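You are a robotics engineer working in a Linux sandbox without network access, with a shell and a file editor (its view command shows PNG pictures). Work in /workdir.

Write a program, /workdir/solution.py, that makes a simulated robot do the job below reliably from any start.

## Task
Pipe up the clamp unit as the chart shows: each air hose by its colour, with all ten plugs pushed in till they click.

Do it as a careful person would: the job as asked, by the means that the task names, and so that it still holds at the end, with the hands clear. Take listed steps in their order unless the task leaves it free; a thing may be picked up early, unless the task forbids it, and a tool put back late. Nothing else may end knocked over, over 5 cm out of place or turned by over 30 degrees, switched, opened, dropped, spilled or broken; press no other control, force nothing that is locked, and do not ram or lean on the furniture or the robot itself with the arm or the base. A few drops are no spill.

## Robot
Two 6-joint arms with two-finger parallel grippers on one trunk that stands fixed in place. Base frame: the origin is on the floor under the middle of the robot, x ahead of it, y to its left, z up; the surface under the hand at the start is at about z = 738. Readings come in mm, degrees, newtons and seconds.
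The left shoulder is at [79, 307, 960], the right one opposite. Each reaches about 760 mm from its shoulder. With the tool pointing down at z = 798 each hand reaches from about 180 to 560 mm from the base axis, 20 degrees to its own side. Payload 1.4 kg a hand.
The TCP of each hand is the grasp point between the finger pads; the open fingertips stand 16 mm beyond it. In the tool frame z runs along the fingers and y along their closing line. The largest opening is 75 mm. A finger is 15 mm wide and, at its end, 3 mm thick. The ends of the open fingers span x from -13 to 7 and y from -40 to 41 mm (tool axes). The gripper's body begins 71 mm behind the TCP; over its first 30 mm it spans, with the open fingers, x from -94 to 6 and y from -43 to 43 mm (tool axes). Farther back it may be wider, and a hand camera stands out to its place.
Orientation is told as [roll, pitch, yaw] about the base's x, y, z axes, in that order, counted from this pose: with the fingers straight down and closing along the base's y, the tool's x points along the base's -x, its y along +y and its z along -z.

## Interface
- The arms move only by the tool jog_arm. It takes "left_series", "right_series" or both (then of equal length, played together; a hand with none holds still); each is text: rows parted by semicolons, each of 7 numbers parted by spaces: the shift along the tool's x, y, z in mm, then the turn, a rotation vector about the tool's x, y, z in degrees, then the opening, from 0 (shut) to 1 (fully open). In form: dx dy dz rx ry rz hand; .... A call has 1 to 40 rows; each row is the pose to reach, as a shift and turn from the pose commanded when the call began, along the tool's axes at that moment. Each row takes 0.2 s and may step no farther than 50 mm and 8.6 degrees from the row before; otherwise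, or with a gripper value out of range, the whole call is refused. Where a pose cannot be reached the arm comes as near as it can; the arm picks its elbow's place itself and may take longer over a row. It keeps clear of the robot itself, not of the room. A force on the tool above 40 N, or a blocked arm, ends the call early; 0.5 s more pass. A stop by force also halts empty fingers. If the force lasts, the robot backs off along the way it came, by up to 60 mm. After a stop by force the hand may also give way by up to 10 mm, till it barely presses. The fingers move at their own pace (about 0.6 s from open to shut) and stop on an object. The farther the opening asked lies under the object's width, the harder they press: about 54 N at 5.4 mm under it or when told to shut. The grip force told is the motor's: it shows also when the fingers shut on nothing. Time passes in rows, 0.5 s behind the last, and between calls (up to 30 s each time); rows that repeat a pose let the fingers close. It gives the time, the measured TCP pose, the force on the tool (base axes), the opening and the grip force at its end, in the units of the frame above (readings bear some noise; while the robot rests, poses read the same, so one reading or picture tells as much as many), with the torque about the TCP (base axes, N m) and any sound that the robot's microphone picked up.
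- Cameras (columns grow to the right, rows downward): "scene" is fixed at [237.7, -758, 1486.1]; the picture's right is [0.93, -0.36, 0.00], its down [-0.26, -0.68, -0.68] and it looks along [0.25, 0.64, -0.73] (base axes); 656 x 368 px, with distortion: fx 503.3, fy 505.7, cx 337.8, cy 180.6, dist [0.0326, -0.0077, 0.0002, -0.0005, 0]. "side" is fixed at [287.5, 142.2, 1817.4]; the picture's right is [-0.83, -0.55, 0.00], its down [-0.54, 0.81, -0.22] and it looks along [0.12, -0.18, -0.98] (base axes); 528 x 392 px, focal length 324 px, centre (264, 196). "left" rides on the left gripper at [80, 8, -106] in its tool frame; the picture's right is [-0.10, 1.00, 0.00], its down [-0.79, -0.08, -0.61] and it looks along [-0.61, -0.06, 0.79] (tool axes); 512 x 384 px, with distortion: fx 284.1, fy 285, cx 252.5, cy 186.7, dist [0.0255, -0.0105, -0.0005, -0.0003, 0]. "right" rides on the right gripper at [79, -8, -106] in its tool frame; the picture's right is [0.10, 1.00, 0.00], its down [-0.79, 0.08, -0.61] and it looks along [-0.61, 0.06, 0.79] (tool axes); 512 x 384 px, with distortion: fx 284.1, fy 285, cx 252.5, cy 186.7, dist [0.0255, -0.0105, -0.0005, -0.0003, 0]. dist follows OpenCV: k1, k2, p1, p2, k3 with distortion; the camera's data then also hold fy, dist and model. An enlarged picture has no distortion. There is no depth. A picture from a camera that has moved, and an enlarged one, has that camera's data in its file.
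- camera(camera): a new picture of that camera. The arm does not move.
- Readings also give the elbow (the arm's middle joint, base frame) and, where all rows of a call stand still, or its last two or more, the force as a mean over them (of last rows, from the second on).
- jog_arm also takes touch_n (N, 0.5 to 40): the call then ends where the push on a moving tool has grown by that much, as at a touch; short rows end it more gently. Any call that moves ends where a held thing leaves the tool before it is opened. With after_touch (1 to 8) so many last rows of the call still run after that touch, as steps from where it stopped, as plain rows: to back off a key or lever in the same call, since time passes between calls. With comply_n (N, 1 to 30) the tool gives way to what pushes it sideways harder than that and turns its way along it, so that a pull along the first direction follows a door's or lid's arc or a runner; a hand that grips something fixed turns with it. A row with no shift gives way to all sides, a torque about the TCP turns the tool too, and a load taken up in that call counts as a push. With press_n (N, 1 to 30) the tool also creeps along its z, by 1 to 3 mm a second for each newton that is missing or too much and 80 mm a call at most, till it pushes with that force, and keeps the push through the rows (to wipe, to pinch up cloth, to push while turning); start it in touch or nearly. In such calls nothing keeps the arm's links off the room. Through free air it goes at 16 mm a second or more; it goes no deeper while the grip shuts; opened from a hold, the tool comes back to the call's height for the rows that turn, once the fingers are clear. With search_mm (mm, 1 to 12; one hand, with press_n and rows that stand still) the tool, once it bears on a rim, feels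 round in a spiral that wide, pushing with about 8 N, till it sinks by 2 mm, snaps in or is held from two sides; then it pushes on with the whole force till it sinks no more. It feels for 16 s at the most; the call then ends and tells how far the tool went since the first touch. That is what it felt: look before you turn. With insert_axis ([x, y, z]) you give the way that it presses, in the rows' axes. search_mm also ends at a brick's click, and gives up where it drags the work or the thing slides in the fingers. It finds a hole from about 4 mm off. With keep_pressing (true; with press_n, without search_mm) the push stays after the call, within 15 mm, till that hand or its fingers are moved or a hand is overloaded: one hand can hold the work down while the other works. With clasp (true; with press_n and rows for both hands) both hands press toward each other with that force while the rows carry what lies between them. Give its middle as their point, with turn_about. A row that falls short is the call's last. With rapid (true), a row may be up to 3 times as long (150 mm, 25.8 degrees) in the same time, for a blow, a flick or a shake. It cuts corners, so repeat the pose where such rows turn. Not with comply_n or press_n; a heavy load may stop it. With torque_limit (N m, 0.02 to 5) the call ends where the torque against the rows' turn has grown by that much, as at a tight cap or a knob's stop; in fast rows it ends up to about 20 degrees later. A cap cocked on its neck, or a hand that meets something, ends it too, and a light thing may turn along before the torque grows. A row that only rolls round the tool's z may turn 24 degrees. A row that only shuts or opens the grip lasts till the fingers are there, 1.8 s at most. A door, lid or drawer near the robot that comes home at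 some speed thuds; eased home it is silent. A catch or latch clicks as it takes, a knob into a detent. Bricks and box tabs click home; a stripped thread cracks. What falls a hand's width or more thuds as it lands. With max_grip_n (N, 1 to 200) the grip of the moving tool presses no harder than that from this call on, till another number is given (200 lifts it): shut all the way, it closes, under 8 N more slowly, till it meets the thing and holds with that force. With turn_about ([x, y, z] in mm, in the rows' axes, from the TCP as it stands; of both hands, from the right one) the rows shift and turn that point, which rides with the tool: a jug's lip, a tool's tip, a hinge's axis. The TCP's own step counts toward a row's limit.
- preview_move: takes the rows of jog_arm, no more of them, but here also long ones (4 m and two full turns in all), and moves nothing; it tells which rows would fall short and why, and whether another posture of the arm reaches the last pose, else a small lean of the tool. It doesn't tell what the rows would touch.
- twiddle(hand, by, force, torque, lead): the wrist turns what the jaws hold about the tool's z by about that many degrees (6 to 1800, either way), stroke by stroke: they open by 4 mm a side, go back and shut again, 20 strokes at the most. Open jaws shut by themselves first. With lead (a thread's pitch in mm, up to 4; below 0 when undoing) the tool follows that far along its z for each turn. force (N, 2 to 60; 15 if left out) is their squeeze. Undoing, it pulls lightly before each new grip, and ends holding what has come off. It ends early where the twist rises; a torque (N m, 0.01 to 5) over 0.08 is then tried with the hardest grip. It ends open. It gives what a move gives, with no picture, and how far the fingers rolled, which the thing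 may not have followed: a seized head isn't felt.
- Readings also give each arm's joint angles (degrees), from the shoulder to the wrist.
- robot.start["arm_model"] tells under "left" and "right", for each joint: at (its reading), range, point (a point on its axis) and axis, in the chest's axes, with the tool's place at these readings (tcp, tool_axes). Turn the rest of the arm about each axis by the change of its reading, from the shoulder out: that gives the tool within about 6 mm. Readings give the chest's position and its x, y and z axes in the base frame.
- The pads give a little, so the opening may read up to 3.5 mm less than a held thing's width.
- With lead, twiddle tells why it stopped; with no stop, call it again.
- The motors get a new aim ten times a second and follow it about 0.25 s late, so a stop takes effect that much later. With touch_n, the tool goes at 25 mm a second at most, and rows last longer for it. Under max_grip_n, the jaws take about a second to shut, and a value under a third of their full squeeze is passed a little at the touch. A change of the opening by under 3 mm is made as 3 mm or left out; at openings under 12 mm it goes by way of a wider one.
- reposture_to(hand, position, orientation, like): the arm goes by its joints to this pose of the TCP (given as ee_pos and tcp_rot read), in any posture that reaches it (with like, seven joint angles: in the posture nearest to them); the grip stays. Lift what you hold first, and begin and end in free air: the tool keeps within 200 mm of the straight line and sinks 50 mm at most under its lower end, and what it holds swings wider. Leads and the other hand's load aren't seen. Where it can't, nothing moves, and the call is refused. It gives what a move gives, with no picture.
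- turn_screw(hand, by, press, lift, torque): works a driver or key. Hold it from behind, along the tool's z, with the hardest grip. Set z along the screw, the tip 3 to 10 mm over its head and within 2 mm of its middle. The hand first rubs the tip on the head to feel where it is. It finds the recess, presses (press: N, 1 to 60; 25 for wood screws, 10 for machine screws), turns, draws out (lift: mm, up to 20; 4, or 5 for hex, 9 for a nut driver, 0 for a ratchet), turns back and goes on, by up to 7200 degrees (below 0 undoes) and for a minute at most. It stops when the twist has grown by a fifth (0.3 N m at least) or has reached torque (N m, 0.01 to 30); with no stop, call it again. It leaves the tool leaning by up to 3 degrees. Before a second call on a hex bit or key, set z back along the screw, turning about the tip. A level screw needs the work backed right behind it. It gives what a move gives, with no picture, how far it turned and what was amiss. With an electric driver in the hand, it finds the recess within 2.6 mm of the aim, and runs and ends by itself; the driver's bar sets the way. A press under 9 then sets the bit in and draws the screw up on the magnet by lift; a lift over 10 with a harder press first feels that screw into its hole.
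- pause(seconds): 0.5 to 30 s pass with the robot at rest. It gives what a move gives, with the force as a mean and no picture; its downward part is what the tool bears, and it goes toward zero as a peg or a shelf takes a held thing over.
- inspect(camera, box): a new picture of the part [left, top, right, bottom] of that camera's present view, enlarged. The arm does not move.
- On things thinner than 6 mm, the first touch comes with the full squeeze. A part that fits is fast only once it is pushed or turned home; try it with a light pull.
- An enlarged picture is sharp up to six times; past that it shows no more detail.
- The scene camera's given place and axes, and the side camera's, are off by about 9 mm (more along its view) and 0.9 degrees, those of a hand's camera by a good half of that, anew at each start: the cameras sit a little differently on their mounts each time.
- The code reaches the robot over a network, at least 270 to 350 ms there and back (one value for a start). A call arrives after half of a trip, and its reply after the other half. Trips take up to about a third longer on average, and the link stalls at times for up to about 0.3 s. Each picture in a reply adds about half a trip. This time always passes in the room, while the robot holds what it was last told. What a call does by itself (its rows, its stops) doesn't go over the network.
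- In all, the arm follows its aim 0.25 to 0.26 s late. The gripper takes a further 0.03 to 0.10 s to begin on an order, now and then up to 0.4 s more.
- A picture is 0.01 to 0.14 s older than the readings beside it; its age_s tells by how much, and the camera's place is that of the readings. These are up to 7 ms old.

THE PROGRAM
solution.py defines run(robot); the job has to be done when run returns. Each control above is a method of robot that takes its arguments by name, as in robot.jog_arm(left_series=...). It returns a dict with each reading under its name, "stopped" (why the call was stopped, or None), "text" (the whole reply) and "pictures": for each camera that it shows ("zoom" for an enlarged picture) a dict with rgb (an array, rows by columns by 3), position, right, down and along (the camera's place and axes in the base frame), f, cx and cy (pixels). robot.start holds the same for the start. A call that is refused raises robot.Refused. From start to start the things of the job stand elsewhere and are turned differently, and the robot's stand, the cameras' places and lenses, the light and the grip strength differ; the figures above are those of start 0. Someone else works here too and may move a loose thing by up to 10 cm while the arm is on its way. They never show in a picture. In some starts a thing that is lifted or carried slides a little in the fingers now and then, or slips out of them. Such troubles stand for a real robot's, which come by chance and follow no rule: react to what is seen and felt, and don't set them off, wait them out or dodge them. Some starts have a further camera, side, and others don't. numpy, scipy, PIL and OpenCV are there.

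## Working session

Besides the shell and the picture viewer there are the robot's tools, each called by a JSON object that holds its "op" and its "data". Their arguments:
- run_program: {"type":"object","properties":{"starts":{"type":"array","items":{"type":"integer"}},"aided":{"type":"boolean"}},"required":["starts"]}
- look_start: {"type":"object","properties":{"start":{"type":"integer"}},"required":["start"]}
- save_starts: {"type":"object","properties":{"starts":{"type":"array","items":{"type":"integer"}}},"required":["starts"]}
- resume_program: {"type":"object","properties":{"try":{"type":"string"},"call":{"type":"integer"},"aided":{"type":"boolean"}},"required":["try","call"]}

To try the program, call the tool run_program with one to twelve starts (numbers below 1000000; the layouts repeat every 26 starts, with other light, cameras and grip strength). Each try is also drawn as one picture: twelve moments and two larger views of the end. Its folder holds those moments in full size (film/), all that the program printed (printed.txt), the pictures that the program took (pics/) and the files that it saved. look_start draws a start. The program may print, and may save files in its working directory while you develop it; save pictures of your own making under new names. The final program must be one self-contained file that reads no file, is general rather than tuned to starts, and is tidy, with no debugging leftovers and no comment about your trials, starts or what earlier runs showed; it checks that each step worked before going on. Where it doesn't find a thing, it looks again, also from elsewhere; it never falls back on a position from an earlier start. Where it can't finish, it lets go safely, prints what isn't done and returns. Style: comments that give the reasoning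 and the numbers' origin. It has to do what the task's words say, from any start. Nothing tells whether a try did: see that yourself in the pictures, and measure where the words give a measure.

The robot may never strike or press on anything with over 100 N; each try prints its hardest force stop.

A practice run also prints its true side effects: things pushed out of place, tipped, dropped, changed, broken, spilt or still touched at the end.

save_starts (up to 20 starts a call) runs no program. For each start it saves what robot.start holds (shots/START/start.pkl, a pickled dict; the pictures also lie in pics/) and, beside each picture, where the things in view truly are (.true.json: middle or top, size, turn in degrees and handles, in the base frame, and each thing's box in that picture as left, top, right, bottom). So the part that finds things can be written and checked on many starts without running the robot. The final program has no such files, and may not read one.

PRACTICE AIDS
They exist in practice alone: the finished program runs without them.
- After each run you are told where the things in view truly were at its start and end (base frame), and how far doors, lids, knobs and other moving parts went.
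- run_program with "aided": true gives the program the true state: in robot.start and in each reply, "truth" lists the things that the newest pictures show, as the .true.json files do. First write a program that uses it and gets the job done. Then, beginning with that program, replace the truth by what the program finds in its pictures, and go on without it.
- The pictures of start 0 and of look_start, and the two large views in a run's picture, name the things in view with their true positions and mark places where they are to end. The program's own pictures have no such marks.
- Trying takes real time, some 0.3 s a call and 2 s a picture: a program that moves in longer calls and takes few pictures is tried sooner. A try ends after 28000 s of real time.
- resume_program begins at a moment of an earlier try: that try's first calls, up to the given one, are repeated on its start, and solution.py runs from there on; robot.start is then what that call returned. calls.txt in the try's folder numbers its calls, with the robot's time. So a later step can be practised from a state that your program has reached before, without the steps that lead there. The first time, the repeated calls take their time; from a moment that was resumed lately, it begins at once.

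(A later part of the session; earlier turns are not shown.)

{"op": "run_program", "data": {"starts": [645,646,647,648,649,650,651,652,653,654,655,663]}}

```text
start 645: the program ran to its end; ended at 1727 s after 761 calls; force stops 0; side effects: none; picture: runs/063_start645/film.png
truly, at the start (base frame, mm): black air hose middle [607.0, -172.0, 748.0]; black hose plug middle [604.0, -6.0, 751.0], turned 11.0 degrees; black hose plug middle [612.0, -338.0, 751.0], turned 17.0 degrees; blue air hose middle [545.0, 184.0, 765.0]; blue hose plug middle [577.0, 345.0, 751.0], turned -6.0 degrees; blue hose plug middle [473.0, 38.0, 772.0], turned 147.0 degrees; red air hose middle [686.0, -163.0, 748.0]; red hose plug middle [682.0, 3.0, 751.0], turned 7.0 degrees; red hose plug middle [691.0, -329.0, 751.0], turned 17.0 degrees; yellow air hose middle [729.0, -113.0, 751.0]; yellow hose plug middle [776.0, 46.0, 751.0], turned -16.0 degrees; yellow hose plug middle [672.0, -269.0, 751.0], turned 161.0 degrees; green air hose middle [749.0, -121.0, 748.0]; green hose plug middle [748.0, 46.0, 751.0], turned -1.0 degrees; green hose plug middle [748.0, -287.0, 751.0], turned -1.0 degrees; bronze element middle [532.0, 420.0, 764.0], turned -89.0 degrees
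truly, at the end (base frame, mm): black air hose middle [503.0, -79.0, 879.0]; black hose plug middle [541.0, -59.0, 788.0], turned -163.0 degrees; black hose plug middle [455.0, -97.0, 788.0], turned -163.0 degrees; blue air hose middle [491.0, 69.0, 872.0]; blue hose plug middle [525.0, 140.0, 788.0], turned 33.0 degrees; blue hose plug middle [453.0, -4.0, 788.0], turned 70.0 degrees; red air hose middle [495.0, -8.0, 877.0]; red hose plug middle [527.0, 41.0, 788.0], turned -132.0 degrees; red hose plug middle [454.0, -51.0, 788.0], turned 165.0 degrees; yellow air hose middle [500.0, -184.0, 877.0]; yellow hose plug middle [534.0, -230.0, 788.0], turned 146.0 degrees; yellow hose plug middle [456.0, -142.0, 788.0], turned 132.0 degrees; green air hose middle [500.0, -260.0, 872.0]; green hose plug middle [458.0, -188.0, 788.0], turned -43.0 degrees; green hose plug middle [536.0, -329.0, 788.0], turned -99.0 degrees
drawing the green hose along with the right arm
taking the black hose to port P with the right arm
taking the black hose to port OUT with the left arm
shifting the yellow hose with the right arm
taking the yellow hose to port 3 with the right arm
taking the yellow hose to port FEED A with the right arm
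shifting the red hose with the right arm
taking the red hose to port 2 with the right arm
taking the red hose to port CLAMP B with the left arm
taking the blue hose to port 1 with the left arm
taking the blue hose to port CLAMP A with the left arm
drawing the green hose along with the right arm
shifting the green hose with the right arm
taking the green hose to port 4 with the right arm
the fingers do not get round the green plug
taking the green hose to port 4 with the right arm
taking the green hose to port FEED B with the right arm
all ten plugs have clicked in

start 646: the program ran to its end; ended at 1428 s after 635 calls; force stops 1, the hardest at 40 N; side effects: none; picture: runs/063_start646/film.png
truly, at the start (base frame, mm): black air hose middle [564.0, -27.0, 754.0]; black hose plug middle [593.0, 137.0, 757.0], turned -19.0 degrees; black hose plug middle [536.0, -190.0, 757.0], turned -23.0 degrees; blue air hose middle [628.0, 143.0, 754.0]; blue hose plug middle [676.0, 302.0, 757.0], turned -26.0 degrees; blue hose plug middle [580.0, -16.0, 757.0], turned -27.0 degrees; red air hose middle [644.0, -40.0, 754.0]; red hose plug middle [668.0, 124.0, 757.0], turned 0.0 degrees; red hose plug middle [619.0, -205.0, 757.0], turned 5.0 degrees; yellow air hose middle [688.0, 76.0, 758.0]; yellow hose plug middle [741.0, 232.0, 757.0], turned -16.0 degrees; yellow hose plug middle [607.0, -68.0, 758.0], turned 149.0 degrees; green air hose middle [696.0, -47.0, 754.0]; green hose plug middle [736.0, 114.0, 757.0], turned -23.0 degrees; green hose plug middle [656.0, -208.0, 757.0], turned -27.0 degrees; bronze element middle [625.0, 589.0, 771.0], turned -103.0 degrees
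truly, at the end (base frame, mm): black air hose middle [470.0, 110.0, 885.0]; black hose plug middle [513.0, 122.0, 795.0], turned -132.0 degrees; black hose plug middle [420.0, 108.0, 795.0], turned 166.0 degrees; blue air hose middle [498.0, 257.0, 879.0]; blue hose plug middle [547.0, 320.0, 795.0], turned -109.0 degrees; blue hose plug middle [441.0, 198.0, 795.0], turned 161.0 degrees; red air hose middle [479.0, 188.0, 884.0]; red hose plug middle [524.0, 222.0, 795.0], turned -145.0 degrees; red hose plug middle [430.0, 152.0, 795.0], turned -168.0 degrees; yellow air hose middle [441.0, 5.0, 883.0]; yellow hose plug middle [462.0, -40.0, 795.0], turned -125.0 degrees; yellow hose plug middle [409.0, 63.0, 795.0], turned 103.0 degrees; green air hose middle [425.0, -59.0, 879.0]; green hose plug middle [440.0, -138.0, 795.0], turned 122.0 degrees; green hose plug middle [399.0, 18.0, 795.0], turned 156.0 degrees
taking the black hose to port P with the right arm
taking the black hose to port OUT with the left arm
shifting the green hose with the right arm
taking the green hose to port 4 with the right arm
taking the green hose to port FEED B with the right arm
shifting the yellow hose with the right arm
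taking the yellow hose to port 3 with the right arm
taking the yellow hose to port FEED A with the right arm
drawing the red hose along with the right arm
taking the red hose to port 2 with the right arm
taking the red hose to port CLAMP B with the left arm
taking the blue hose to port 1 with the left arm
taking the blue hose to port CLAMP A with the left arm
all ten plugs have clicked in

start 647: the program ran to its end; ended at 1397 s after 634 calls; force stops 0; side effects: none; picture: runs/063_start647/film.png
truly, at the start (base frame, mm): black air hose middle [563.0, -213.0, 745.0]; black hose plug middle [586.0, -49.0, 748.0], turned 3.0 degrees; black hose plug middle [539.0, -378.0, 748.0], turned 9.0 degrees; blue air hose middle [627.0, -57.0, 745.0]; blue hose plug middle [668.0, 104.0, 748.0], turned -21.0 degrees; blue hose plug middle [587.0, -218.0, 748.0], turned -23.0 degrees; red air hose middle [632.0, -282.0, 747.0]; red hose plug middle [625.0, -116.0, 748.0], turned -173.0 degrees; red hose plug middle [623.0, -447.0, 748.0], turned -8.0 degrees; yellow air hose middle [622.0, -178.0, 745.0]; yellow hose plug middle [664.0, -19.0, 748.0], turned -5.0 degrees; yellow hose plug middle [560.0, -332.0, 748.0], turned -17.0 degrees; green air hose middle [687.0, -253.0, 745.0]; green hose plug middle [707.0, -88.0, 748.0], turned -16.0 degrees; green hose plug middle [667.0, -418.0, 748.0], turned -20.0 degrees
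truly, at the end (base frame, mm): black air hose middle [452.0, -116.0, 876.0]; black hose plug middle [495.0, -102.0, 786.0], turned -178.0 degrees; black hose plug middle [403.0, -122.0, 786.0], turned 149.0 degrees; blue air hose middle [475.0, 28.0, 869.0]; blue hose plug middle [516.0, 97.0, 785.0], turned -108.0 degrees; blue hose plug middle [418.0, -31.0, 785.0], turned 140.0 degrees; red air hose middle [459.0, -37.0, 874.0]; red hose plug middle [500.0, -1.0, 785.0], turned 125.0 degrees; red hose plug middle [410.0, -77.0, 785.0], turned -104.0 degrees; yellow air hose middle [431.0, -222.0, 874.0]; yellow hose plug middle [454.0, -268.0, 785.0], turned 103.0 degrees; yellow hose plug middle [395.0, -167.0, 786.0], turned 161.0 degrees; green air hose middle [418.0, -290.0, 870.0]; green hose plug middle [437.0, -366.0, 785.0], turned 90.0 degrees; green hose plug middle [387.0, -213.0, 786.0], turned 152.0 degrees
taking the red hose to port 2 with the right arm
taking the red hose to port CLAMP B with the left arm
taking the yellow hose to port 3 with the right arm
taking the yellow hose to port FEED A with the right arm
drawing the green hose along with the right arm
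taking the black hose to port P with the right arm
taking the black hose to port OUT with the right arm
taking the green hose to port 4 with the right arm
taking the green hose to port FEED B with the right arm
shifting the blue hose with the right arm
taking the blue hose to port 1 with the right arm
taking the blue hose to port CLAMP A with the left arm
all ten plugs have clicked in

start 648: the program ran to its end; ended at 1468 s after 668 calls; force stops 0; side effects: none; picture: runs/063_start648/film.png
truly, at the start (base frame, mm): black air hose middle [671.0, 59.0, 770.0]; black hose plug middle [789.0, 32.0, 846.0], turned 1.0 degrees; black hose plug middle [531.0, -7.0, 747.0], turned -98.0 degrees; blue air hose middle [559.0, 166.0, 744.0]; blue hose plug middle [490.0, 317.0, 742.0], turned -64.0 degrees; blue hose plug middle [632.0, 17.0, 745.0], turned -66.0 degrees; red air hose middle [587.0, -86.0, 739.0]; red hose plug middle [623.0, 76.0, 743.0], turned 77.0 degrees; red hose plug middle [552.0, -248.0, 742.0], turned -2.0 degrees; yellow air hose middle [662.0, 52.0, 739.0]; yellow hose plug middle [666.0, 218.0, 742.0], turned -7.0 degrees; yellow hose plug middle [657.0, -114.0, 742.0], turned -9.0 degrees; green air hose middle [689.0, -96.0, 739.0]; green hose plug middle [697.0, 69.0, 742.0], turned -12.0 degrees; green hose plug middle [681.0, -262.0, 742.0], turned -16.0 degrees; bronze element middle [505.0, 500.0, 755.0], turned -91.0 degrees
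truly, at the end (base frame, mm): black air hose middle [448.0, 9.0, 871.0]; black hose plug middle [491.0, 21.0, 780.0], turned -172.0 degrees; black hose plug middle [403.0, -12.0, 780.0], turned -142.0 degrees; blue air hose middle [447.0, 151.0, 864.0]; blue hose plug middle [484.0, 221.0, 780.0], turned -123.0 degrees; blue hose plug middle [406.0, 80.0, 780.0], turned -170.0 degrees; red air hose middle [449.0, 72.0, 868.0]; red hose plug middle [482.0, 121.0, 780.0], turned -167.0 degrees; red hose plug middle [404.0, 34.0, 780.0], turned 172.0 degrees; yellow air hose middle [444.0, -101.0, 869.0]; yellow hose plug middle [476.0, -149.0, 780.0], turned 158.0 degrees; yellow hose plug middle [402.0, -58.0, 780.0], turned 168.0 degrees; green air hose middle [445.0, -176.0, 863.0]; green hose plug middle [473.0, -249.0, 780.0], turned 84.0 degrees; green hose plug middle [401.0, -104.0, 780.0], turned 175.0 degrees
taking the black hose to port P with the left arm
taking the black hose to port OUT with the left arm
the fingers do not get round the black plug
taking the black hose to port OUT with the left arm
shifting the blue hose with the left arm
taking the red hose to port 2 with the right arm
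taking the red hose to port CLAMP B with the left arm
taking the blue hose to port 1 with the left arm
the blue hose does not come up
taking the blue hose to port 1 with the left arm
taking the blue hose to port CLAMP A with the left arm
shifting the yellow hose with the right arm
taking the yellow hose to port 3 with the right arm
taking the yellow hose to port FEED A with the right arm
drawing the green hose along with the right arm
taking the green hose to port 4 with the right arm
taking the green hose to port FEED B with the right arm
all ten plugs have clicked in

start 649: the program ran to its end; ended at 1287 s after 603 calls; force stops 0; side effects: none; picture: runs/063_start649/film.png
truly, at the start (base frame, mm): black air hose middle [525.0, -37.0, 738.0]; black hose plug middle [497.0, 126.0, 742.0], turned 0.0 degrees; black hose plug middle [554.0, -201.0, 742.0], turned -3.0 degrees; blue air hose middle [536.0, 89.0, 738.0]; blue hose plug middle [509.0, 252.0, 742.0], turned 0.0 degrees; blue hose plug middle [562.0, -75.0, 742.0], turned -1.0 degrees; red air hose middle [568.0, 22.0, 738.0]; red hose plug middle [551.0, 187.0, 742.0], turned -4.0 degrees; red hose plug middle [584.0, -143.0, 742.0], turned -5.0 degrees; yellow air hose middle [576.0, 123.0, 738.0]; yellow hose plug middle [545.0, 286.0, 742.0], turned 5.0 degrees; yellow hose plug middle [607.0, -40.0, 742.0], turned 2.0 degrees; green air hose middle [630.0, 7.0, 738.0]; green hose plug middle [632.0, 173.0, 742.0], turned -10.0 degrees; green hose plug middle [627.0, -159.0, 742.0], turned -14.0 degrees; bronze element middle [392.0, 546.0, 755.0], turned -85.0 degrees
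truly, at the end (base frame, mm): black air hose middle [393.0, 43.0, 870.0]; black hose plug middle [431.0, 68.0, 779.0], turned -148.0 degrees; black hose plug middle [347.0, 25.0, 779.0], turned 166.0 degrees; blue air hose middle [374.0, 191.0, 863.0]; blue hose plug middle [339.0, 117.0, 779.0], turned 38.0 degrees; blue hose plug middle [402.0, 266.0, 779.0], turned 5.0 degrees; red air hose middle [381.0, 122.0, 868.0]; red hose plug middle [343.0, 71.0, 779.0], turned 19.0 degrees; red hose plug middle [410.0, 166.0, 779.0], turned 29.0 degrees; yellow air hose middle [395.0, -56.0, 868.0]; yellow hose plug middle [351.0, -20.0, 779.0], turned 22.0 degrees; yellow hose plug middle [434.0, -102.0, 779.0], turned -4.0 degrees; green air hose middle [400.0, -133.0, 864.0]; green hose plug middle [442.0, -202.0, 779.0], turned 151.0 degrees; green hose plug middle [355.0, -66.0, 779.0], turned 150.0 degrees
taking the blue hose to port 1 with the left arm
taking the blue hose to port CLAMP A with the left arm
taking the red hose to port 2 with the left arm
taking the red hose to port CLAMP B with the right arm
taking the black hose to port P with the right arm
taking the black hose to port OUT with the left arm
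shifting the green hose with the right arm
taking the green hose to port 4 with the right arm
taking the green hose to port FEED B with the right arm
taking the yellow hose to port 3 with the left arm
taking the yellow hose to port FEED A with the left arm
all ten plugs have clicked in

start 650: the program ran to its end; ended at 1999 s after 915 calls; force stops 0; side effects: none; picture: runs/063_start650/film.png
truly, at the start (base frame, mm): black air hose middle [611.0, -185.0, 754.0]; black hose plug middle [614.0, -19.0, 757.0], turned -11.0 degrees; black hose plug middle [607.0, -351.0, 757.0], turned -14.0 degrees; blue air hose middle [636.0, -91.0, 754.0]; blue hose plug middle [631.0, 75.0, 757.0], turned -7.0 degrees; blue hose plug middle [642.0, -257.0, 757.0], turned -8.0 degrees; red air hose middle [663.0, -318.0, 754.0]; red hose plug middle [672.0, -152.0, 757.0], turned -13.0 degrees; red hose plug middle [654.0, -483.0, 757.0], turned -14.0 degrees; yellow air hose middle [704.0, -105.0, 754.0]; yellow hose plug middle [699.0, 60.0, 757.0], turned -4.0 degrees; yellow hose plug middle [708.0, -271.0, 757.0], turned -7.0 degrees; green air hose middle [747.0, -123.0, 754.0]; green hose plug middle [739.0, 42.0, 757.0], turned -7.0 degrees; green hose plug middle [755.0, -289.0, 757.0], turned -11.0 degrees; bronze element middle [573.0, 354.0, 770.0], turned -93.0 degrees
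truly, at the end (base frame, mm): black air hose middle [508.0, -141.0, 884.0]; black hose plug middle [547.0, -125.0, 794.0], turned -120.0 degrees; black hose plug middle [458.0, -156.0, 794.0], turned 162.0 degrees; blue air hose middle [510.0, 3.0, 878.0]; blue hose plug middle [463.0, -64.0, 794.0], turned 7.0 degrees; blue hose plug middle [545.0, 75.0, 794.0], turned 52.0 degrees; red air hose middle [502.0, -64.0, 883.0]; red hose plug middle [540.0, -25.0, 794.0], turned 127.0 degrees; red hose plug middle [460.0, -110.0, 794.0], turned -66.0 degrees; yellow air hose middle [492.0, -243.0, 884.0]; yellow hose plug middle [527.0, -294.0, 794.0], turned 43.0 degrees; yellow hose plug middle [456.0, -202.0, 794.0], turned -120.0 degrees; green air hose middle [497.0, -315.0, 875.0]; green hose plug middle [521.0, -394.0, 794.0], turned -3.0 degrees; green hose plug middle [454.0, -248.0, 794.0], turned -56.0 degrees
drawing the yellow hose along with the right arm
drawing the green hose along with the right arm
shifting the red hose with the right arm
shifting the yellow hose with the right arm
taking the yellow hose to port 3 with the right arm
taking the yellow hose to port FEED A with the right arm
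taking the black hose to port P with the right arm
taking the black hose to port OUT with the left arm
the fingers do not get round the black plug
taking the black hose to port OUT with the left arm
drawing the green hose along with the left arm
shifting the red hose with the right arm
shifting the green hose with the right arm
the green plug cannot be taken as it lies
shifting the green hose with the right arm
the green plug cannot be taken as it lies
drawing the green hose along with the left arm
shifting the green hose with the right arm
taking the green hose to port 4 with the right arm
taking the green hose to port FEED B with the right arm
taking the red hose to port 2 with the right arm
taking the red hose to port CLAMP B with the left arm
shifting the blue hose with the right arm
taking the blue hose to port 1 with the left arm
taking the blue hose to port CLAMP A with the left arm
all ten plugs have clicked in

start 651: the program ran to its end; ended at 1279 s after 651 calls; force stops 0; side effects: none; picture: runs/063_start651/film.png
truly, at the start (base frame, mm): black air hose middle [446.0, -35.0, 745.0]; black hose plug middle [432.0, 130.0, 748.0], turned -5.0 degrees; black hose plug middle [461.0, -200.0, 748.0], turned -8.0 degrees; blue air hose middle [452.0, 92.0, 745.0]; blue hose plug middle [434.0, 257.0, 748.0], turned -3.0 degrees; blue hose plug middle [470.0, -73.0, 748.0], turned -4.0 degrees; red air hose middle [516.0, -41.0, 745.0]; red hose plug middle [486.0, 122.0, 748.0], turned 0.0 degrees; red hose plug middle [545.0, -205.0, 748.0], turned -1.0 degrees; yellow air hose middle [520.0, 55.0, 745.0]; yellow hose plug middle [488.0, 218.0, 748.0], turned 5.0 degrees; yellow hose plug middle [551.0, -108.0, 748.0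], turned 2.0 degrees; green air hose middle [569.0, -1.0, 745.0]; green hose plug middle [554.0, 164.0, 748.0], turned -7.0 degrees; green hose plug middle [583.0, -166.0, 748.0], turned -13.0 degrees; bronze element middle [315.0, 528.0, 761.0], turned -85.0 degrees
truly, at the end (base frame, mm): black air hose middle [312.0, 36.0, 876.0]; black hose plug middle [356.0, 50.0, 786.0], turned -148.0 degrees; black hose plug middle [272.0, 6.0, 785.0], turned -79.0 degrees; blue air hose middle [300.0, 167.0, 869.0]; blue hose plug middle [264.0, 98.0, 785.0], turned -92.0 degrees; blue hose plug middle [325.0, 247.0, 785.0], turned 45.0 degrees; red air hose middle [303.0, 102.0, 875.0]; red hose plug middle [268.0, 52.0, 785.0], turned 81.0 degrees; red hose plug middle [335.0, 147.0, 786.0], turned -72.0 degrees; yellow air hose middle [324.0, -79.0, 873.0]; yellow hose plug middle [359.0, -121.0, 785.0], turned 110.0 degrees; yellow hose plug middle [276.0, -39.0, 785.0], turned -83.0 degrees; green air hose middle [331.0, -149.0, 868.0]; green hose plug middle [367.0, -221.0, 785.0], turned 4.0 degrees; green hose plug middle [280.0, -85.0, 785.0], turned -73.0 degrees; bronze element middle [315.0, 528.0, 761.0], turned -85.0 degrees
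taking the blue hose to port 1 with the left arm
taking the blue hose to port CLAMP A with the left arm
taking the red hose to port 2 with the right arm
taking the red hose to port CLAMP B with the right arm
taking the black hose to port P with the right arm
taking the black hose to port OUT with the left arm
taking the yellow hose to port 3 with the right arm
taking the yellow hose to port FEED A with the right arm
taking the green hose to port 4 with the right arm
taking the green hose to port FEED B with the right arm
all ten plugs have clicked in

start 652: the program ran to its end; ended at 1669 s after 787 calls; force stops 0; side effects: none; picture: runs/063_start652/film.png
truly, at the start (base frame, mm): black air hose middle [503.0, -394.0, 754.0]; black hose plug middle [629.0, -286.0, 757.0], turned -59.0 degrees; black hose plug middle [378.0, -503.0, 757.0], turned -62.0 degrees; blue air hose middle [678.0, -336.0, 754.0]; blue hose plug middle [816.0, -244.0, 757.0], turned -58.0 degrees; blue hose plug middle [535.0, -419.0, 757.0], turned -61.0 degrees; red air hose middle [599.0, -392.0, 757.0]; red hose plug middle [691.0, -255.0, 758.0], turned -118.0 degrees; red hose plug middle [485.0, -512.0, 757.0], turned -53.0 degrees; yellow air hose middle [648.0, -413.0, 754.0]; yellow hose plug middle [770.0, -301.0, 757.0], turned -53.0 degrees; yellow hose plug middle [526.0, -526.0, 757.0], turned -56.0 degrees; green air hose middle [607.0, -522.0, 754.0]; green hose plug middle [716.0, -398.0, 757.0], turned -51.0 degrees; green hose plug middle [497.0, -647.0, 757.0], turned -55.0 degrees
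truly, at the end (base frame, mm): black air hose middle [500.0, -260.0, 886.0]; black hose plug middle [541.0, -279.0, 795.0], turned 134.0 degrees; black hose plug middle [457.0, -236.0, 795.0], turned 125.0 degrees; blue air hose middle [609.0, -162.0, 877.0]; blue hose plug middle [527.0, -176.0, 795.0], turned -10.0 degrees; blue hose plug middle [684.0, -138.0, 795.0], turned 145.0 degrees; red air hose middle [552.0, -208.0, 884.0]; red hose plug middle [609.0, -204.0, 795.0], turned 134.0 degrees; red hose plug middle [492.0, -206.0, 795.0], turned 140.0 degrees; yellow air hose middle [419.0, -324.0, 884.0]; yellow hose plug middle [405.0, -382.0, 795.0], turned 82.0 degrees; yellow hose plug middle [423.0, -266.0, 795.0], turned 136.0 degrees; green air hose middle [360.0, -377.0, 878.0]; green hose plug middle [329.0, -447.0, 795.0], turned -21.0 degrees; green hose plug middle [388.0, -297.0, 795.0], turned 151.0 degrees
taking the red hose to port 2 with the right arm
taking the red hose to port CLAMP B with the right arm
taking the black hose to port P with the right arm
taking the black hose to port OUT with the right arm
shifting the blue hose with the right arm
taking the blue hose to port CLAMP A with the right arm
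taking the blue hose to port 1 with the right arm
shifting the yellow hose with the right arm
taking the yellow hose to port 3 with the right arm
taking the yellow hose to port FEED A with the right arm
shifting the green hose with the right arm
taking the green hose to port 4 with the right arm
taking the green hose to port FEED B with the right arm
the fingers do not get round the green plug
taking the green hose to port FEED B with the right arm
the green plug cannot be taken as it lies
taking the green hose to port FEED B with the right arm
the fingers do not get round the green plug
taking the green hose to port FEED B with the right arm
the green plug cannot be taken as it lies
beginning the green hose afresh
taking the green hose to port 4 with the right arm
taking the green hose to port FEED B with the right arm
all ten plugs have clicked in

start 653: the program ran to its end; ended at 2083 s after 898 calls; force stops 0; side effects: none; picture: runs/063_start653/film.png
truly, at the start (base frame, mm): black air hose middle [625.0, -141.0, 749.0]; black hose plug middle [648.0, 23.0, 752.0], turned -17.0 degrees; black hose plug middle [602.0, -305.0, 752.0], turned -21.0 degrees; blue air hose middle [692.0, -4.0, 749.0]; blue hose plug middle [728.0, 158.0, 752.0], turned -21.0 degrees; blue hose plug middle [656.0, -166.0, 752.0], turned -23.0 degrees; red air hose middle [707.0, -172.0, 749.0]; red hose plug middle [735.0, -9.0, 752.0], turned -20.0 degrees; red hose plug middle [677.0, -336.0, 752.0], turned -21.0 degrees; yellow air hose middle [767.0, 13.0, 749.0]; yellow hose plug middle [789.0, 177.0, 752.0], turned -14.0 degrees; yellow hose plug middle [744.0, -152.0, 752.0], turned -17.0 degrees; green air hose middle [767.0, -172.0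, 749.0]; green hose plug middle [791.0, -8.0, 752.0], turned -18.0 degrees; green hose plug middle [742.0, -336.0, 752.0], turned -22.0 degrees
truly, at the end (base frame, mm): black air hose middle [533.0, -54.0, 880.0]; black hose plug middle [574.0, -39.0, 790.0], turned -142.0 degrees; black hose plug middle [483.0, -62.0, 790.0], turned 172.0 degrees; blue air hose middle [548.0, 92.0, 873.0]; blue hose plug middle [590.0, 161.0, 790.0], turned -159.0 degrees; blue hose plug middle [496.0, 29.0, 790.0], turned -141.0 degrees; red air hose middle [540.0, 19.0, 878.0]; red hose plug middle [576.0, 62.0, 790.0], turned -120.0 degrees; red hose plug middle [489.0, -17.0, 790.0], turned -178.0 degrees; yellow air hose middle [519.0, -156.0, 878.0]; yellow hose plug middle [477.0, -107.0, 790.0], turned -13.0 degrees; yellow hose plug middle [540.0, -206.0, 790.0], turned -55.0 degrees; green air hose middle [507.0, -222.0, 864.0]; green hose plug middle [526.0, -305.0, 790.0], turned 140.0 degrees; green hose plug middle [471.0, -153.0, 790.0], turned 148.0 degrees
drawing the green hose along with the right arm
shifting the black hose with the right arm
taking the black hose to port P with the right arm
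taking the black hose to port OUT with the left arm
shifting the red hose with the right arm
taking the red hose to port 2 with the right arm
taking the red hose to port CLAMP B with the left arm
drawing the green hose along with the right arm
shifting the green hose with the right arm
taking the green hose to port 4 with the right arm
taking the green hose to port FEED B with the right arm
drawing the yellow hose along with the left arm
shifting the yellow hose with the right arm
the fingers do not get round the yellow plug
drawing the yellow hose along with the left arm
shifting the yellow hose with the left arm
the fingers do not get round the yellow plug
shifting the yellow hose with the left arm
taking the yellow hose to port 3 with the left arm
taking the yellow hose to port FEED A with the right arm
shifting the blue hose with the right arm
the fingers do not get round the blue plug
shifting the blue hose with the right arm
taking the blue hose to port 1 with the right arm
taking the blue hose to port CLAMP A with the left arm
all ten plugs have clicked in

start 654: the program ran to its end; ended at 1395 s after 630 calls; force stops 0; side effects: none; picture: runs/063_start654/film.png
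truly, at the start (base frame, mm): black air hose middle [470.0, -6.0, 737.0]; black hose plug middle [485.0, 160.0, 740.0], turned -15.0 degrees; black hose plug middle [454.0, -171.0, 740.0], turned -18.0 degrees; blue air hose middle [507.0, 101.0, 737.0]; blue hose plug middle [512.0, 267.0, 740.0], turned -10.0 degrees; blue hose plug middle [502.0, -65.0, 740.0], turned -12.0 degrees; red air hose middle [525.0, 17.0, 737.0]; red hose plug middle [531.0, 183.0, 740.0], turned -12.0 degrees; red hose plug middle [519.0, -149.0, 740.0], turned -13.0 degrees; yellow air hose middle [577.0, 77.0, 737.0]; yellow hose plug middle [603.0, 241.0, 740.0], turned -15.0 degrees; yellow hose plug middle [550.0, -87.0, 740.0], turned -18.0 degrees; green air hose middle [612.0, 6.0, 737.0]; green hose plug middle [618.0, 172.0, 740.0], turned -11.0 degrees; green hose plug middle [607.0, -160.0, 740.0], turned -15.0 degrees; bronze element middle [418.0, 542.0, 753.0], turned -92.0 degrees
truly, at the end (base frame, mm): black air hose middle [354.0, 57.0, 868.0]; black hose plug middle [397.0, 63.0, 777.0], turned 169.0 degrees; black hose plug middle [308.0, 31.0, 777.0], turned -89.0 degrees; blue air hose middle [363.0, 190.0, 860.0]; blue hose plug middle [312.0, 123.0, 777.0], turned -64.0 degrees; blue hose plug middle [393.0, 263.0, 777.0], turned 130.0 degrees; red air hose middle [350.0, 124.0, 866.0]; red hose plug middle [389.0, 163.0, 777.0], turned -154.0 degrees; red hose plug middle [310.0, 76.0, 777.0], turned -91.0 degrees; yellow air hose middle [346.0, -45.0, 863.0]; yellow hose plug middle [378.0, -107.0, 777.0], turned 133.0 degrees; yellow hose plug middle [306.0, -15.0, 777.0], turned -104.0 degrees; green air hose middle [348.0, -128.0, 859.0]; green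 hose plug middle [374.0, -207.0, 777.0], turned 33.0 degrees; green hose plug middle [304.0, -61.0, 777.0], turned -49.0 degrees
taking the red hose to port 2 with the right arm
taking the red hose to port CLAMP B with the left arm
taking the blue hose to port 1 with the left arm
taking the blue hose to port CLAMP A with the left arm
taking the black hose to port P with the right arm
taking the black hose to port OUT with the right arm
shifting the yellow hose with the left arm
taking the yellow hose to port 3 with the right arm
taking the yellow hose to port FEED A with the right arm
shifting the green hose with the left arm
taking the green hose to port 4 with the right arm
taking the green hose to port FEED B with the right arm
all ten plugs have clicked in

start 655: the program ran to its end; ended at 1287 s after 626 calls; force stops 0; side effects: none; picture: runs/063_start655/film.png
truly, at the start (base frame, mm): black air hose middle [519.0, -220.0, 745.0]; black hose plug middle [492.0, -57.0, 752.0], turned 174.0 degrees; black hose plug middle [527.0, -385.0, 748.0], turned -5.0 degrees; blue air hose middle [539.0, 32.0, 745.0]; blue hose plug middle [530.0, 198.0, 748.0], turned 8.0 degrees; blue hose plug middle [552.0, -133.0, 748.0], turned 13.0 degrees; red air hose middle [597.0, -196.0, 745.0]; red hose plug middle [597.0, -30.0, 748.0], turned -10.0 degrees; red hose plug middle [596.0, -362.0, 748.0], turned -11.0 degrees; yellow air hose middle [624.0, -93.0, 745.0]; yellow hose plug middle [631.0, 73.0, 748.0], turned -9.0 degrees; yellow hose plug middle [616.0, -259.0, 748.0], turned -11.0 degrees; green air hose middle [655.0, -158.0, 745.0]; green hose plug middle [662.0, 8.0, 748.0], turned 7.0 degrees; green hose plug middle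 [649.0, -324.0, 748.0], turned 11.0 degrees; bronze element middle [481.0, 402.0, 761.0], turned -93.0 degrees
truly, at the end (base frame, mm): black air hose middle [415.0, -96.0, 876.0]; black hose plug middle [453.0, -78.0, 786.0], turned 131.0 degrees; black hose plug middle [363.0, -107.0, 786.0], turned 144.0 degrees; blue air hose middle [418.0, 48.0, 868.0]; blue hose plug middle [368.0, -16.0, 786.0], turned -78.0 degrees; blue hose plug middle [451.0, 123.0, 786.0], turned 99.0 degrees; red air hose middle [411.0, -22.0, 875.0]; red hose plug middle [446.0, 23.0, 786.0], turned -149.0 degrees; red hose plug middle [366.0, -61.0, 786.0], turned 157.0 degrees; yellow air hose middle [400.0, -203.0, 875.0]; yellow hose plug middle [431.0, -246.0, 786.0], turned -139.0 degrees; yellow hose plug middle [361.0, -153.0, 786.0], turned 151.0 degrees; green air hose middle [393.0, -273.0, 870.0]; green hose plug middle [425.0, -346.0, 786.0], turned 127.0 degrees; green hose plug middle [358.0, -200.0, 786.0], turned 152.0 degrees; bronze element middle [481.0, 402.0, 761.0], turned -93.0 degrees
taking the green hose to port 4 with the right arm
taking the green hose to port FEED B with the right arm
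taking the red hose to port 2 with the right arm
taking the red hose to port CLAMP B with the left arm
taking the blue hose to port 1 with the left arm
taking the blue hose to port CLAMP A with the left arm
taking the yellow hose to port 3 with the right arm
shifting the yellow hose with the right arm
taking the yellow hose to port FEED A with the left arm
taking the black hose to port P with the right arm
the black plug did not click in port P
taking the black hose to port OUT with the right arm
all ten plugs have clicked in

start 663: the program ran to its end; ended at 1236 s after 588 calls; force stops 0; side effects: none; picture: runs/063_start663/film.png
truly, at the start (base frame, mm): black air hose middle [508.0, -298.0, 737.0]; black hose plug middle [546.0, -136.0, 740.0], turned -23.0 degrees; black hose plug middle [469.0, -459.0, 740.0], turned -27.0 degrees; blue air hose middle [560.0, -180.0, 737.0]; blue hose plug middle [584.0, -15.0, 740.0], turned -17.0 degrees; blue hose plug middle [536.0, -344.0, 740.0], turned -18.0 degrees; red air hose middle [599.0, -318.0, 737.0]; red hose plug middle [622.0, -154.0, 740.0], turned -18.0 degrees; red hose plug middle [575.0, -483.0, 740.0], turned -19.0 degrees; yellow air hose middle [657.0, -220.0, 737.0]; yellow hose plug middle [695.0, -58.0, 740.0], turned -8.0 degrees; yellow hose plug middle [620.0, -382.0, 740.0], turned 0.0 degrees; green air hose middle [657.0, -302.0, 737.0]; green hose plug middle [705.0, -144.0, 740.0], turned -16.0 degrees; green hose plug middle [620.0, -464.0, 740.0], turned -10.0 degrees; bronze element middle [581.0, 264.0, 753.0], turned -103.0 degrees
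truly, at the end (base frame, mm): black air hose middle [423.0, -216.0, 868.0]; black hose plug middle [469.0, -203.0, 777.0], turned -128.0 degrees; black hose plug middle [376.0, -218.0, 777.0], turned 135.0 degrees; blue air hose middle [455.0, -70.0, 861.0]; blue hose plug middle [503.0, -6.0, 777.0], turned -114.0 degrees; blue hose plug middle [397.0, -128.0, 777.0], turned 148.0 degrees; red air hose middle [437.0, -142.0, 866.0]; red hose plug middle [387.0, -173.0, 777.0], turned -42.0 degrees; red hose plug middle [480.0, -103.0, 777.0], turned -1.0 degrees; yellow air hose middle [400.0, -319.0, 865.0]; yellow hose plug middle [419.0, -366.0, 777.0], turned 120.0 degrees; yellow hose plug middle [366.0, -262.0, 777.0], turned 148.0 degrees; green air hose middle [385.0, -383.0, 860.0]; green hose plug middle [396.0, -463.0, 777.0], turned -14.0 degrees; green hose plug middle [355.0, -307.0, 777.0], turned -94.0 degrees
taking the yellow hose to port 3 with the right arm
taking the yellow hose to port FEED A with the right arm
taking the black hose to port P with the right arm
taking the black hose to port OUT with the left arm
taking the red hose to port 2 with the right arm
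taking the red hose to port CLAMP B with the left arm
taking the blue hose to port 1 with the right arm
taking the blue hose to port CLAMP A with the left arm
taking the green hose to port 4 with the right arm
taking the green hose to port FEED B with the right arm
all ten plugs have clicked in
```

View /workdir/runs/063_start655/film.png

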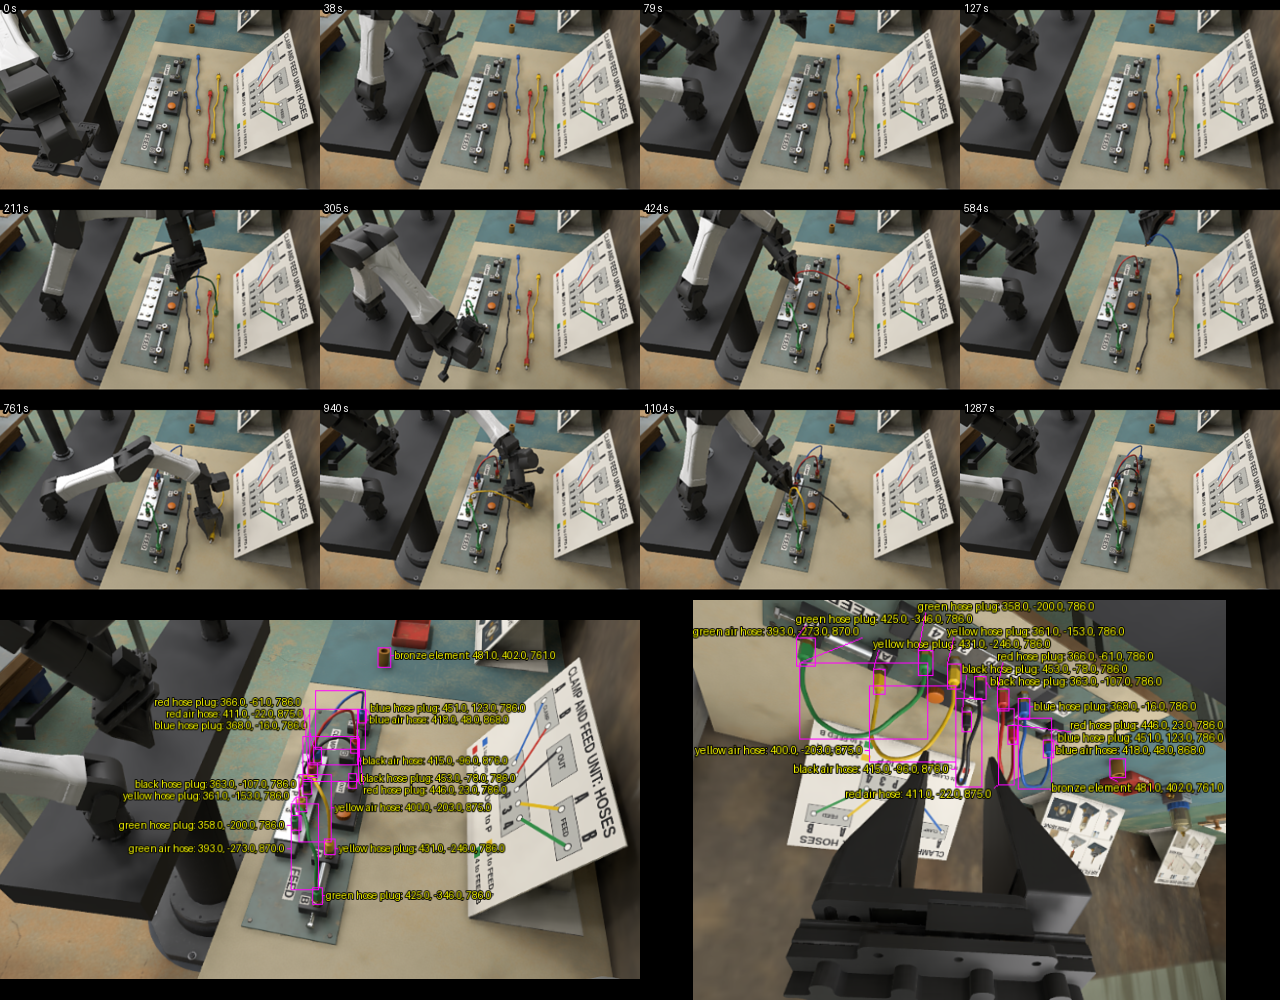

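```bash
cd /workdir; cmp solution.py v/solution_063.py && echo same; ls runs/063_start655; head -c 600 runs/063_start655/calls.txt; grep -c -i "snap" runs/063_start6*/calls.txt; grep -n "did not click" -B32 -A22 solution.py; grep -n "def check_seats" -A28 solution.py
```

```text
same
calls.txt
film
film.png
pics
printed.txt
solution.py
1 0.9 s reposture_to
2 1.9 s reposture_to
3 3.0 s reposture_to
4 6.0 s jog_arm
5 7.0 s reposture_to
6 10.3 s jog_arm
7 10.6 s inspect
8 12.5 s reposture_to
9 15.5 s jog_arm
10 15.9 s inspect
11 17.5 s reposture_to
12 20.2 s jog_arm
13 20.5 s inspect
14 21.8 s reposture_to
15 26.0 s jog_arm
16 26.3 s inspect
17 27.7 s reposture_to
18 30.5 s jog_arm
19 30.8 s inspect
20 32.1 s reposture_to
21 36.2 s jog_arm
22 36.5 s inspect
23 37.9 s reposture_to
24 46.7 s jog_arm
25 47.7 s jog_arm
26 48.0 s inspect
27 49.3 s reposture_to
28 52.0 s jog_arm
29 52.3 s inspect
30 53.6 s reposture_to
31 58.6 s jog_runs/063_start645/calls.txt:0
runs/063_start646/calls.txt:0
runs/063_start647/calls.txt:0
runs/063_start648/calls.txt:0
runs/063_start649/calls.txt:0
runs/063_start650/calls.txt:0
runs/063_start651/calls.txt:0
runs/063_start652/calls.txt:0
runs/063_start653/calls.txt:0
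runs/063_start654/calls.txt:0
runs/063_start655/calls.txt:0
runs/063_start663/calls.txt:0
2446-    def press(self, arm, force, rock=0.0):
2447-        """Bear down on the plug with this force, as straight as the room allows, and rock it sideways (in N m)."""
2448-        for askance in np.linspace(0, 0.34, 18):
2449-            lead, room = bear_down(arm, arm.q, self.held, force, askance)
2450-            if room > 7:
2451-                break
2452-        _, R, _, axes = forward(arm.sign, arm.q)
2453-        sway = rock * np.clip(room / 14, 0, 1) * axes @ unit(R[:, 2] * [1, 1, 0]) / STIFFNESS
2454-        commands = arm.q + lead + np.outer(np.linspace(-1, 1, 7 if rock else 4), sway)
2455-        excess = overreach(arm, arm.q, commands).max()
2456-        if excess > 1.4 or room < -2:
2457-            return False
2458-        if excess < 1:
2459-            return arm.play(arm.spaced(commands, 0.4))
2460-        return arm.play(arm.spaced([commands[-2], arm.q + 0.8 * lead / excess]))    # too short to count as blocked
2461-
2462-    def push(self, arm, port):
2463-        """Push ever harder until the plug snaps in, then ease off so that the arm does not spring.
2464-
2465-        Friction in the wrist can hold the plug askew, so that it binds: a stubborn one is rocked."""
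2466-        self.sounds.discard("snap")
2467-        refusals = 0
2468-        for k, force in enumerate((8, 12, 16, 19, 21, 23, 25, 27, 29, 31, 34)):
2469-            refusals += not self.press(arm, force, 0.4 * (-1) ** k * (force > 20))
2470-            if "snap" in self.sounds or refusals == 3:
2471-                break
2472-        if force < 20:                              # the latch takes up to 3 mm before the plug is home
2473-            self.press(arm, 19)
2474-        for share in (0.35, 0.1, 0):
2475-            self.press(arm, share * force)
2476-        depth = self.sight_port(arm, port)[2]       # 13 mm when it is home
2477-        if depth < (9.5 if "snap" in self.sounds else 12):
2478:            raise Trouble("the %s plug did not click in port %s" % (self.held.colour, port))
2479-
2480-    def lodge(self, arm, port):
2481-        """Set a plug that only waits here deep enough to stay upright, yet short of the latch, which begins at 7 mm."""
2482-        for force in (6, 8, 10, 12):
2483-            if self.sight_port(arm, port)[2] > 5.5:
2484-                break
2485-            self.press(arm, force)
2486-        self.press(arm, 0)
2487-
2488-    def set_in(self, grasp):
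2489-        """Take the held plug to its port and push it home, from another side if need be."""
2490-        arm, colour, port = grasp.arm, grasp.colour, grasp.port
2491-        extra_cost, ways = (0, None) if self.anchor(colour) else self.landings(colour, port)
2492-        self.choose_side(grasp, extra_cost)         # a hold that is of no use is best given up before the lift
2493-        self.raise_hose(arm, high=ways is not None)
2494-        for _ in range(3):
2495-            self.check_hold(arm)
2496-            k = self.choose_side(grasp, extra_cost)
2497-            try:
2498-                if ways is None or self.loose[colour]:
2499-                    self.carry(arm, port, SIDES[k])
2500-                else:
2578:    def check_seats(self):
2579-        """Strike off each port that a fixed camera sees empty, or whose plug it sees standing high."""
2580-        for colour in CHART:
2581-            for port in self.seated & set(CHART[colour]):
2582-                views = [watcher.photo(port_top(port) + 10 * UP, 70) for watcher in self.watchers if watcher.marks_seen]
2583-                if any(is_open(view, port) for view in views) or stands_high(views, seated_plug(colour, port)):
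2584-                    print("the %s plug has come out of port %s" % (colour, port))
2585-                    self.strike_off(colour, port)
2586-
2587-    def work(self):
2588-        """Look, choose and act until all plugs are in, 24 rounds in a row have got no farther, or time is up."""
2589-        self.prepare()
2590-        wanted, most, idle = list(CHART), 0, 0
2591-        while idle < 24 and max(arm.time for arm in self.arms) < PATIENCE:
2592-            try:
2593-                for arm in self.arms:
2594-                    self.park(arm)
2595-                if "pop" in self.sounds or len(self.seated) == len(PORTS):
2596-                    self.sounds.clear()
2597-                    self.check_seats()
2598-                if len(self.seated) == len(PORTS):
2599-                    return
2600-                self.survey(wanted)
2601-                option = self.choose()
2602-                wanted = [option.colour] if option else list(CHART)
2603-                if option is None:
2604-                    idle += 3
2605-                    del self.setbacks[::2]          # what has failed once is now worth another try
2606-                    self.distrust(plug for colour in CHART for plug in self.loose[colour] if plug.score < 0.6)
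```

```bash
cd /workdir; sed -n 2500,2535p solution.py; grep -n "seated.add" -B8 solution.py | tail -40; grep -n -i -E "#.*\b(start [0-9]|trial|run [0-9]|tries showed|debug)" solution.py
```

```text
                else:
                    self.land(arm, port, SIDES[k], ways[k])
                self.enter(arm, port, SIDES[k])
                if port in CHART[colour]:
                    self.push(arm, port)
                    self.seated.add(port)
                else:
                    self.lodge(arm, port)
                return
            except Trouble as trouble:
                self.setbacks.append((arm, port_top(port), SIDES[k]))
                if isinstance(trouble, Caught):
                    raise
                print(trouble)
                self.pull_out(arm)
        raise Trouble("the %s plug does not go into port %s" % (colour, port))

    def let_go(self, arm):
        """Open the fingers and draw them off the plug."""
        arm.load = np.zeros(6)
        arm.grip(max(arm.opening, arm.width + 15))
        p, R = arm.pose()
        ways = unit(np.array([-R[:, 2] + 0.3 * UP, way_out(R), UP]))
        q = arm.model.joints(p + 45 * ways, np.tile(R, (3, 1, 1)))
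        cost = self.obstacles(arm).unease(q, OPENING) + [0, 10, 40]
        if np.isfinite(cost.min()):
            arm.move([q[cost.argmin()]], 0.3)

    def handle(self, grasp, targets=None):
        """Take a hose and set its plug in. If it has no port to go to, or fails to, lay it down for a better start."""
        arm, colour, attempt = grasp.arm, grasp.colour, (grasp.arm, grasp.place, grasp.side)
        try:
            grasp = self.approach(grasp)
            self.take(grasp)
            if grasp.port:
                self.set_in(grasp)
2497-            try:
2498-                if ways is None or self.loose[colour]:
2499-                    self.carry(arm, port, SIDES[k])
2500-                else:
2501-                    self.land(arm, port, SIDES[k], ways[k])
2502-                self.enter(arm, port, SIDES[k])
2503-                if port in CHART[colour]:
2504-                    self.push(arm, port)
2505:                    self.seated.add(port)
```

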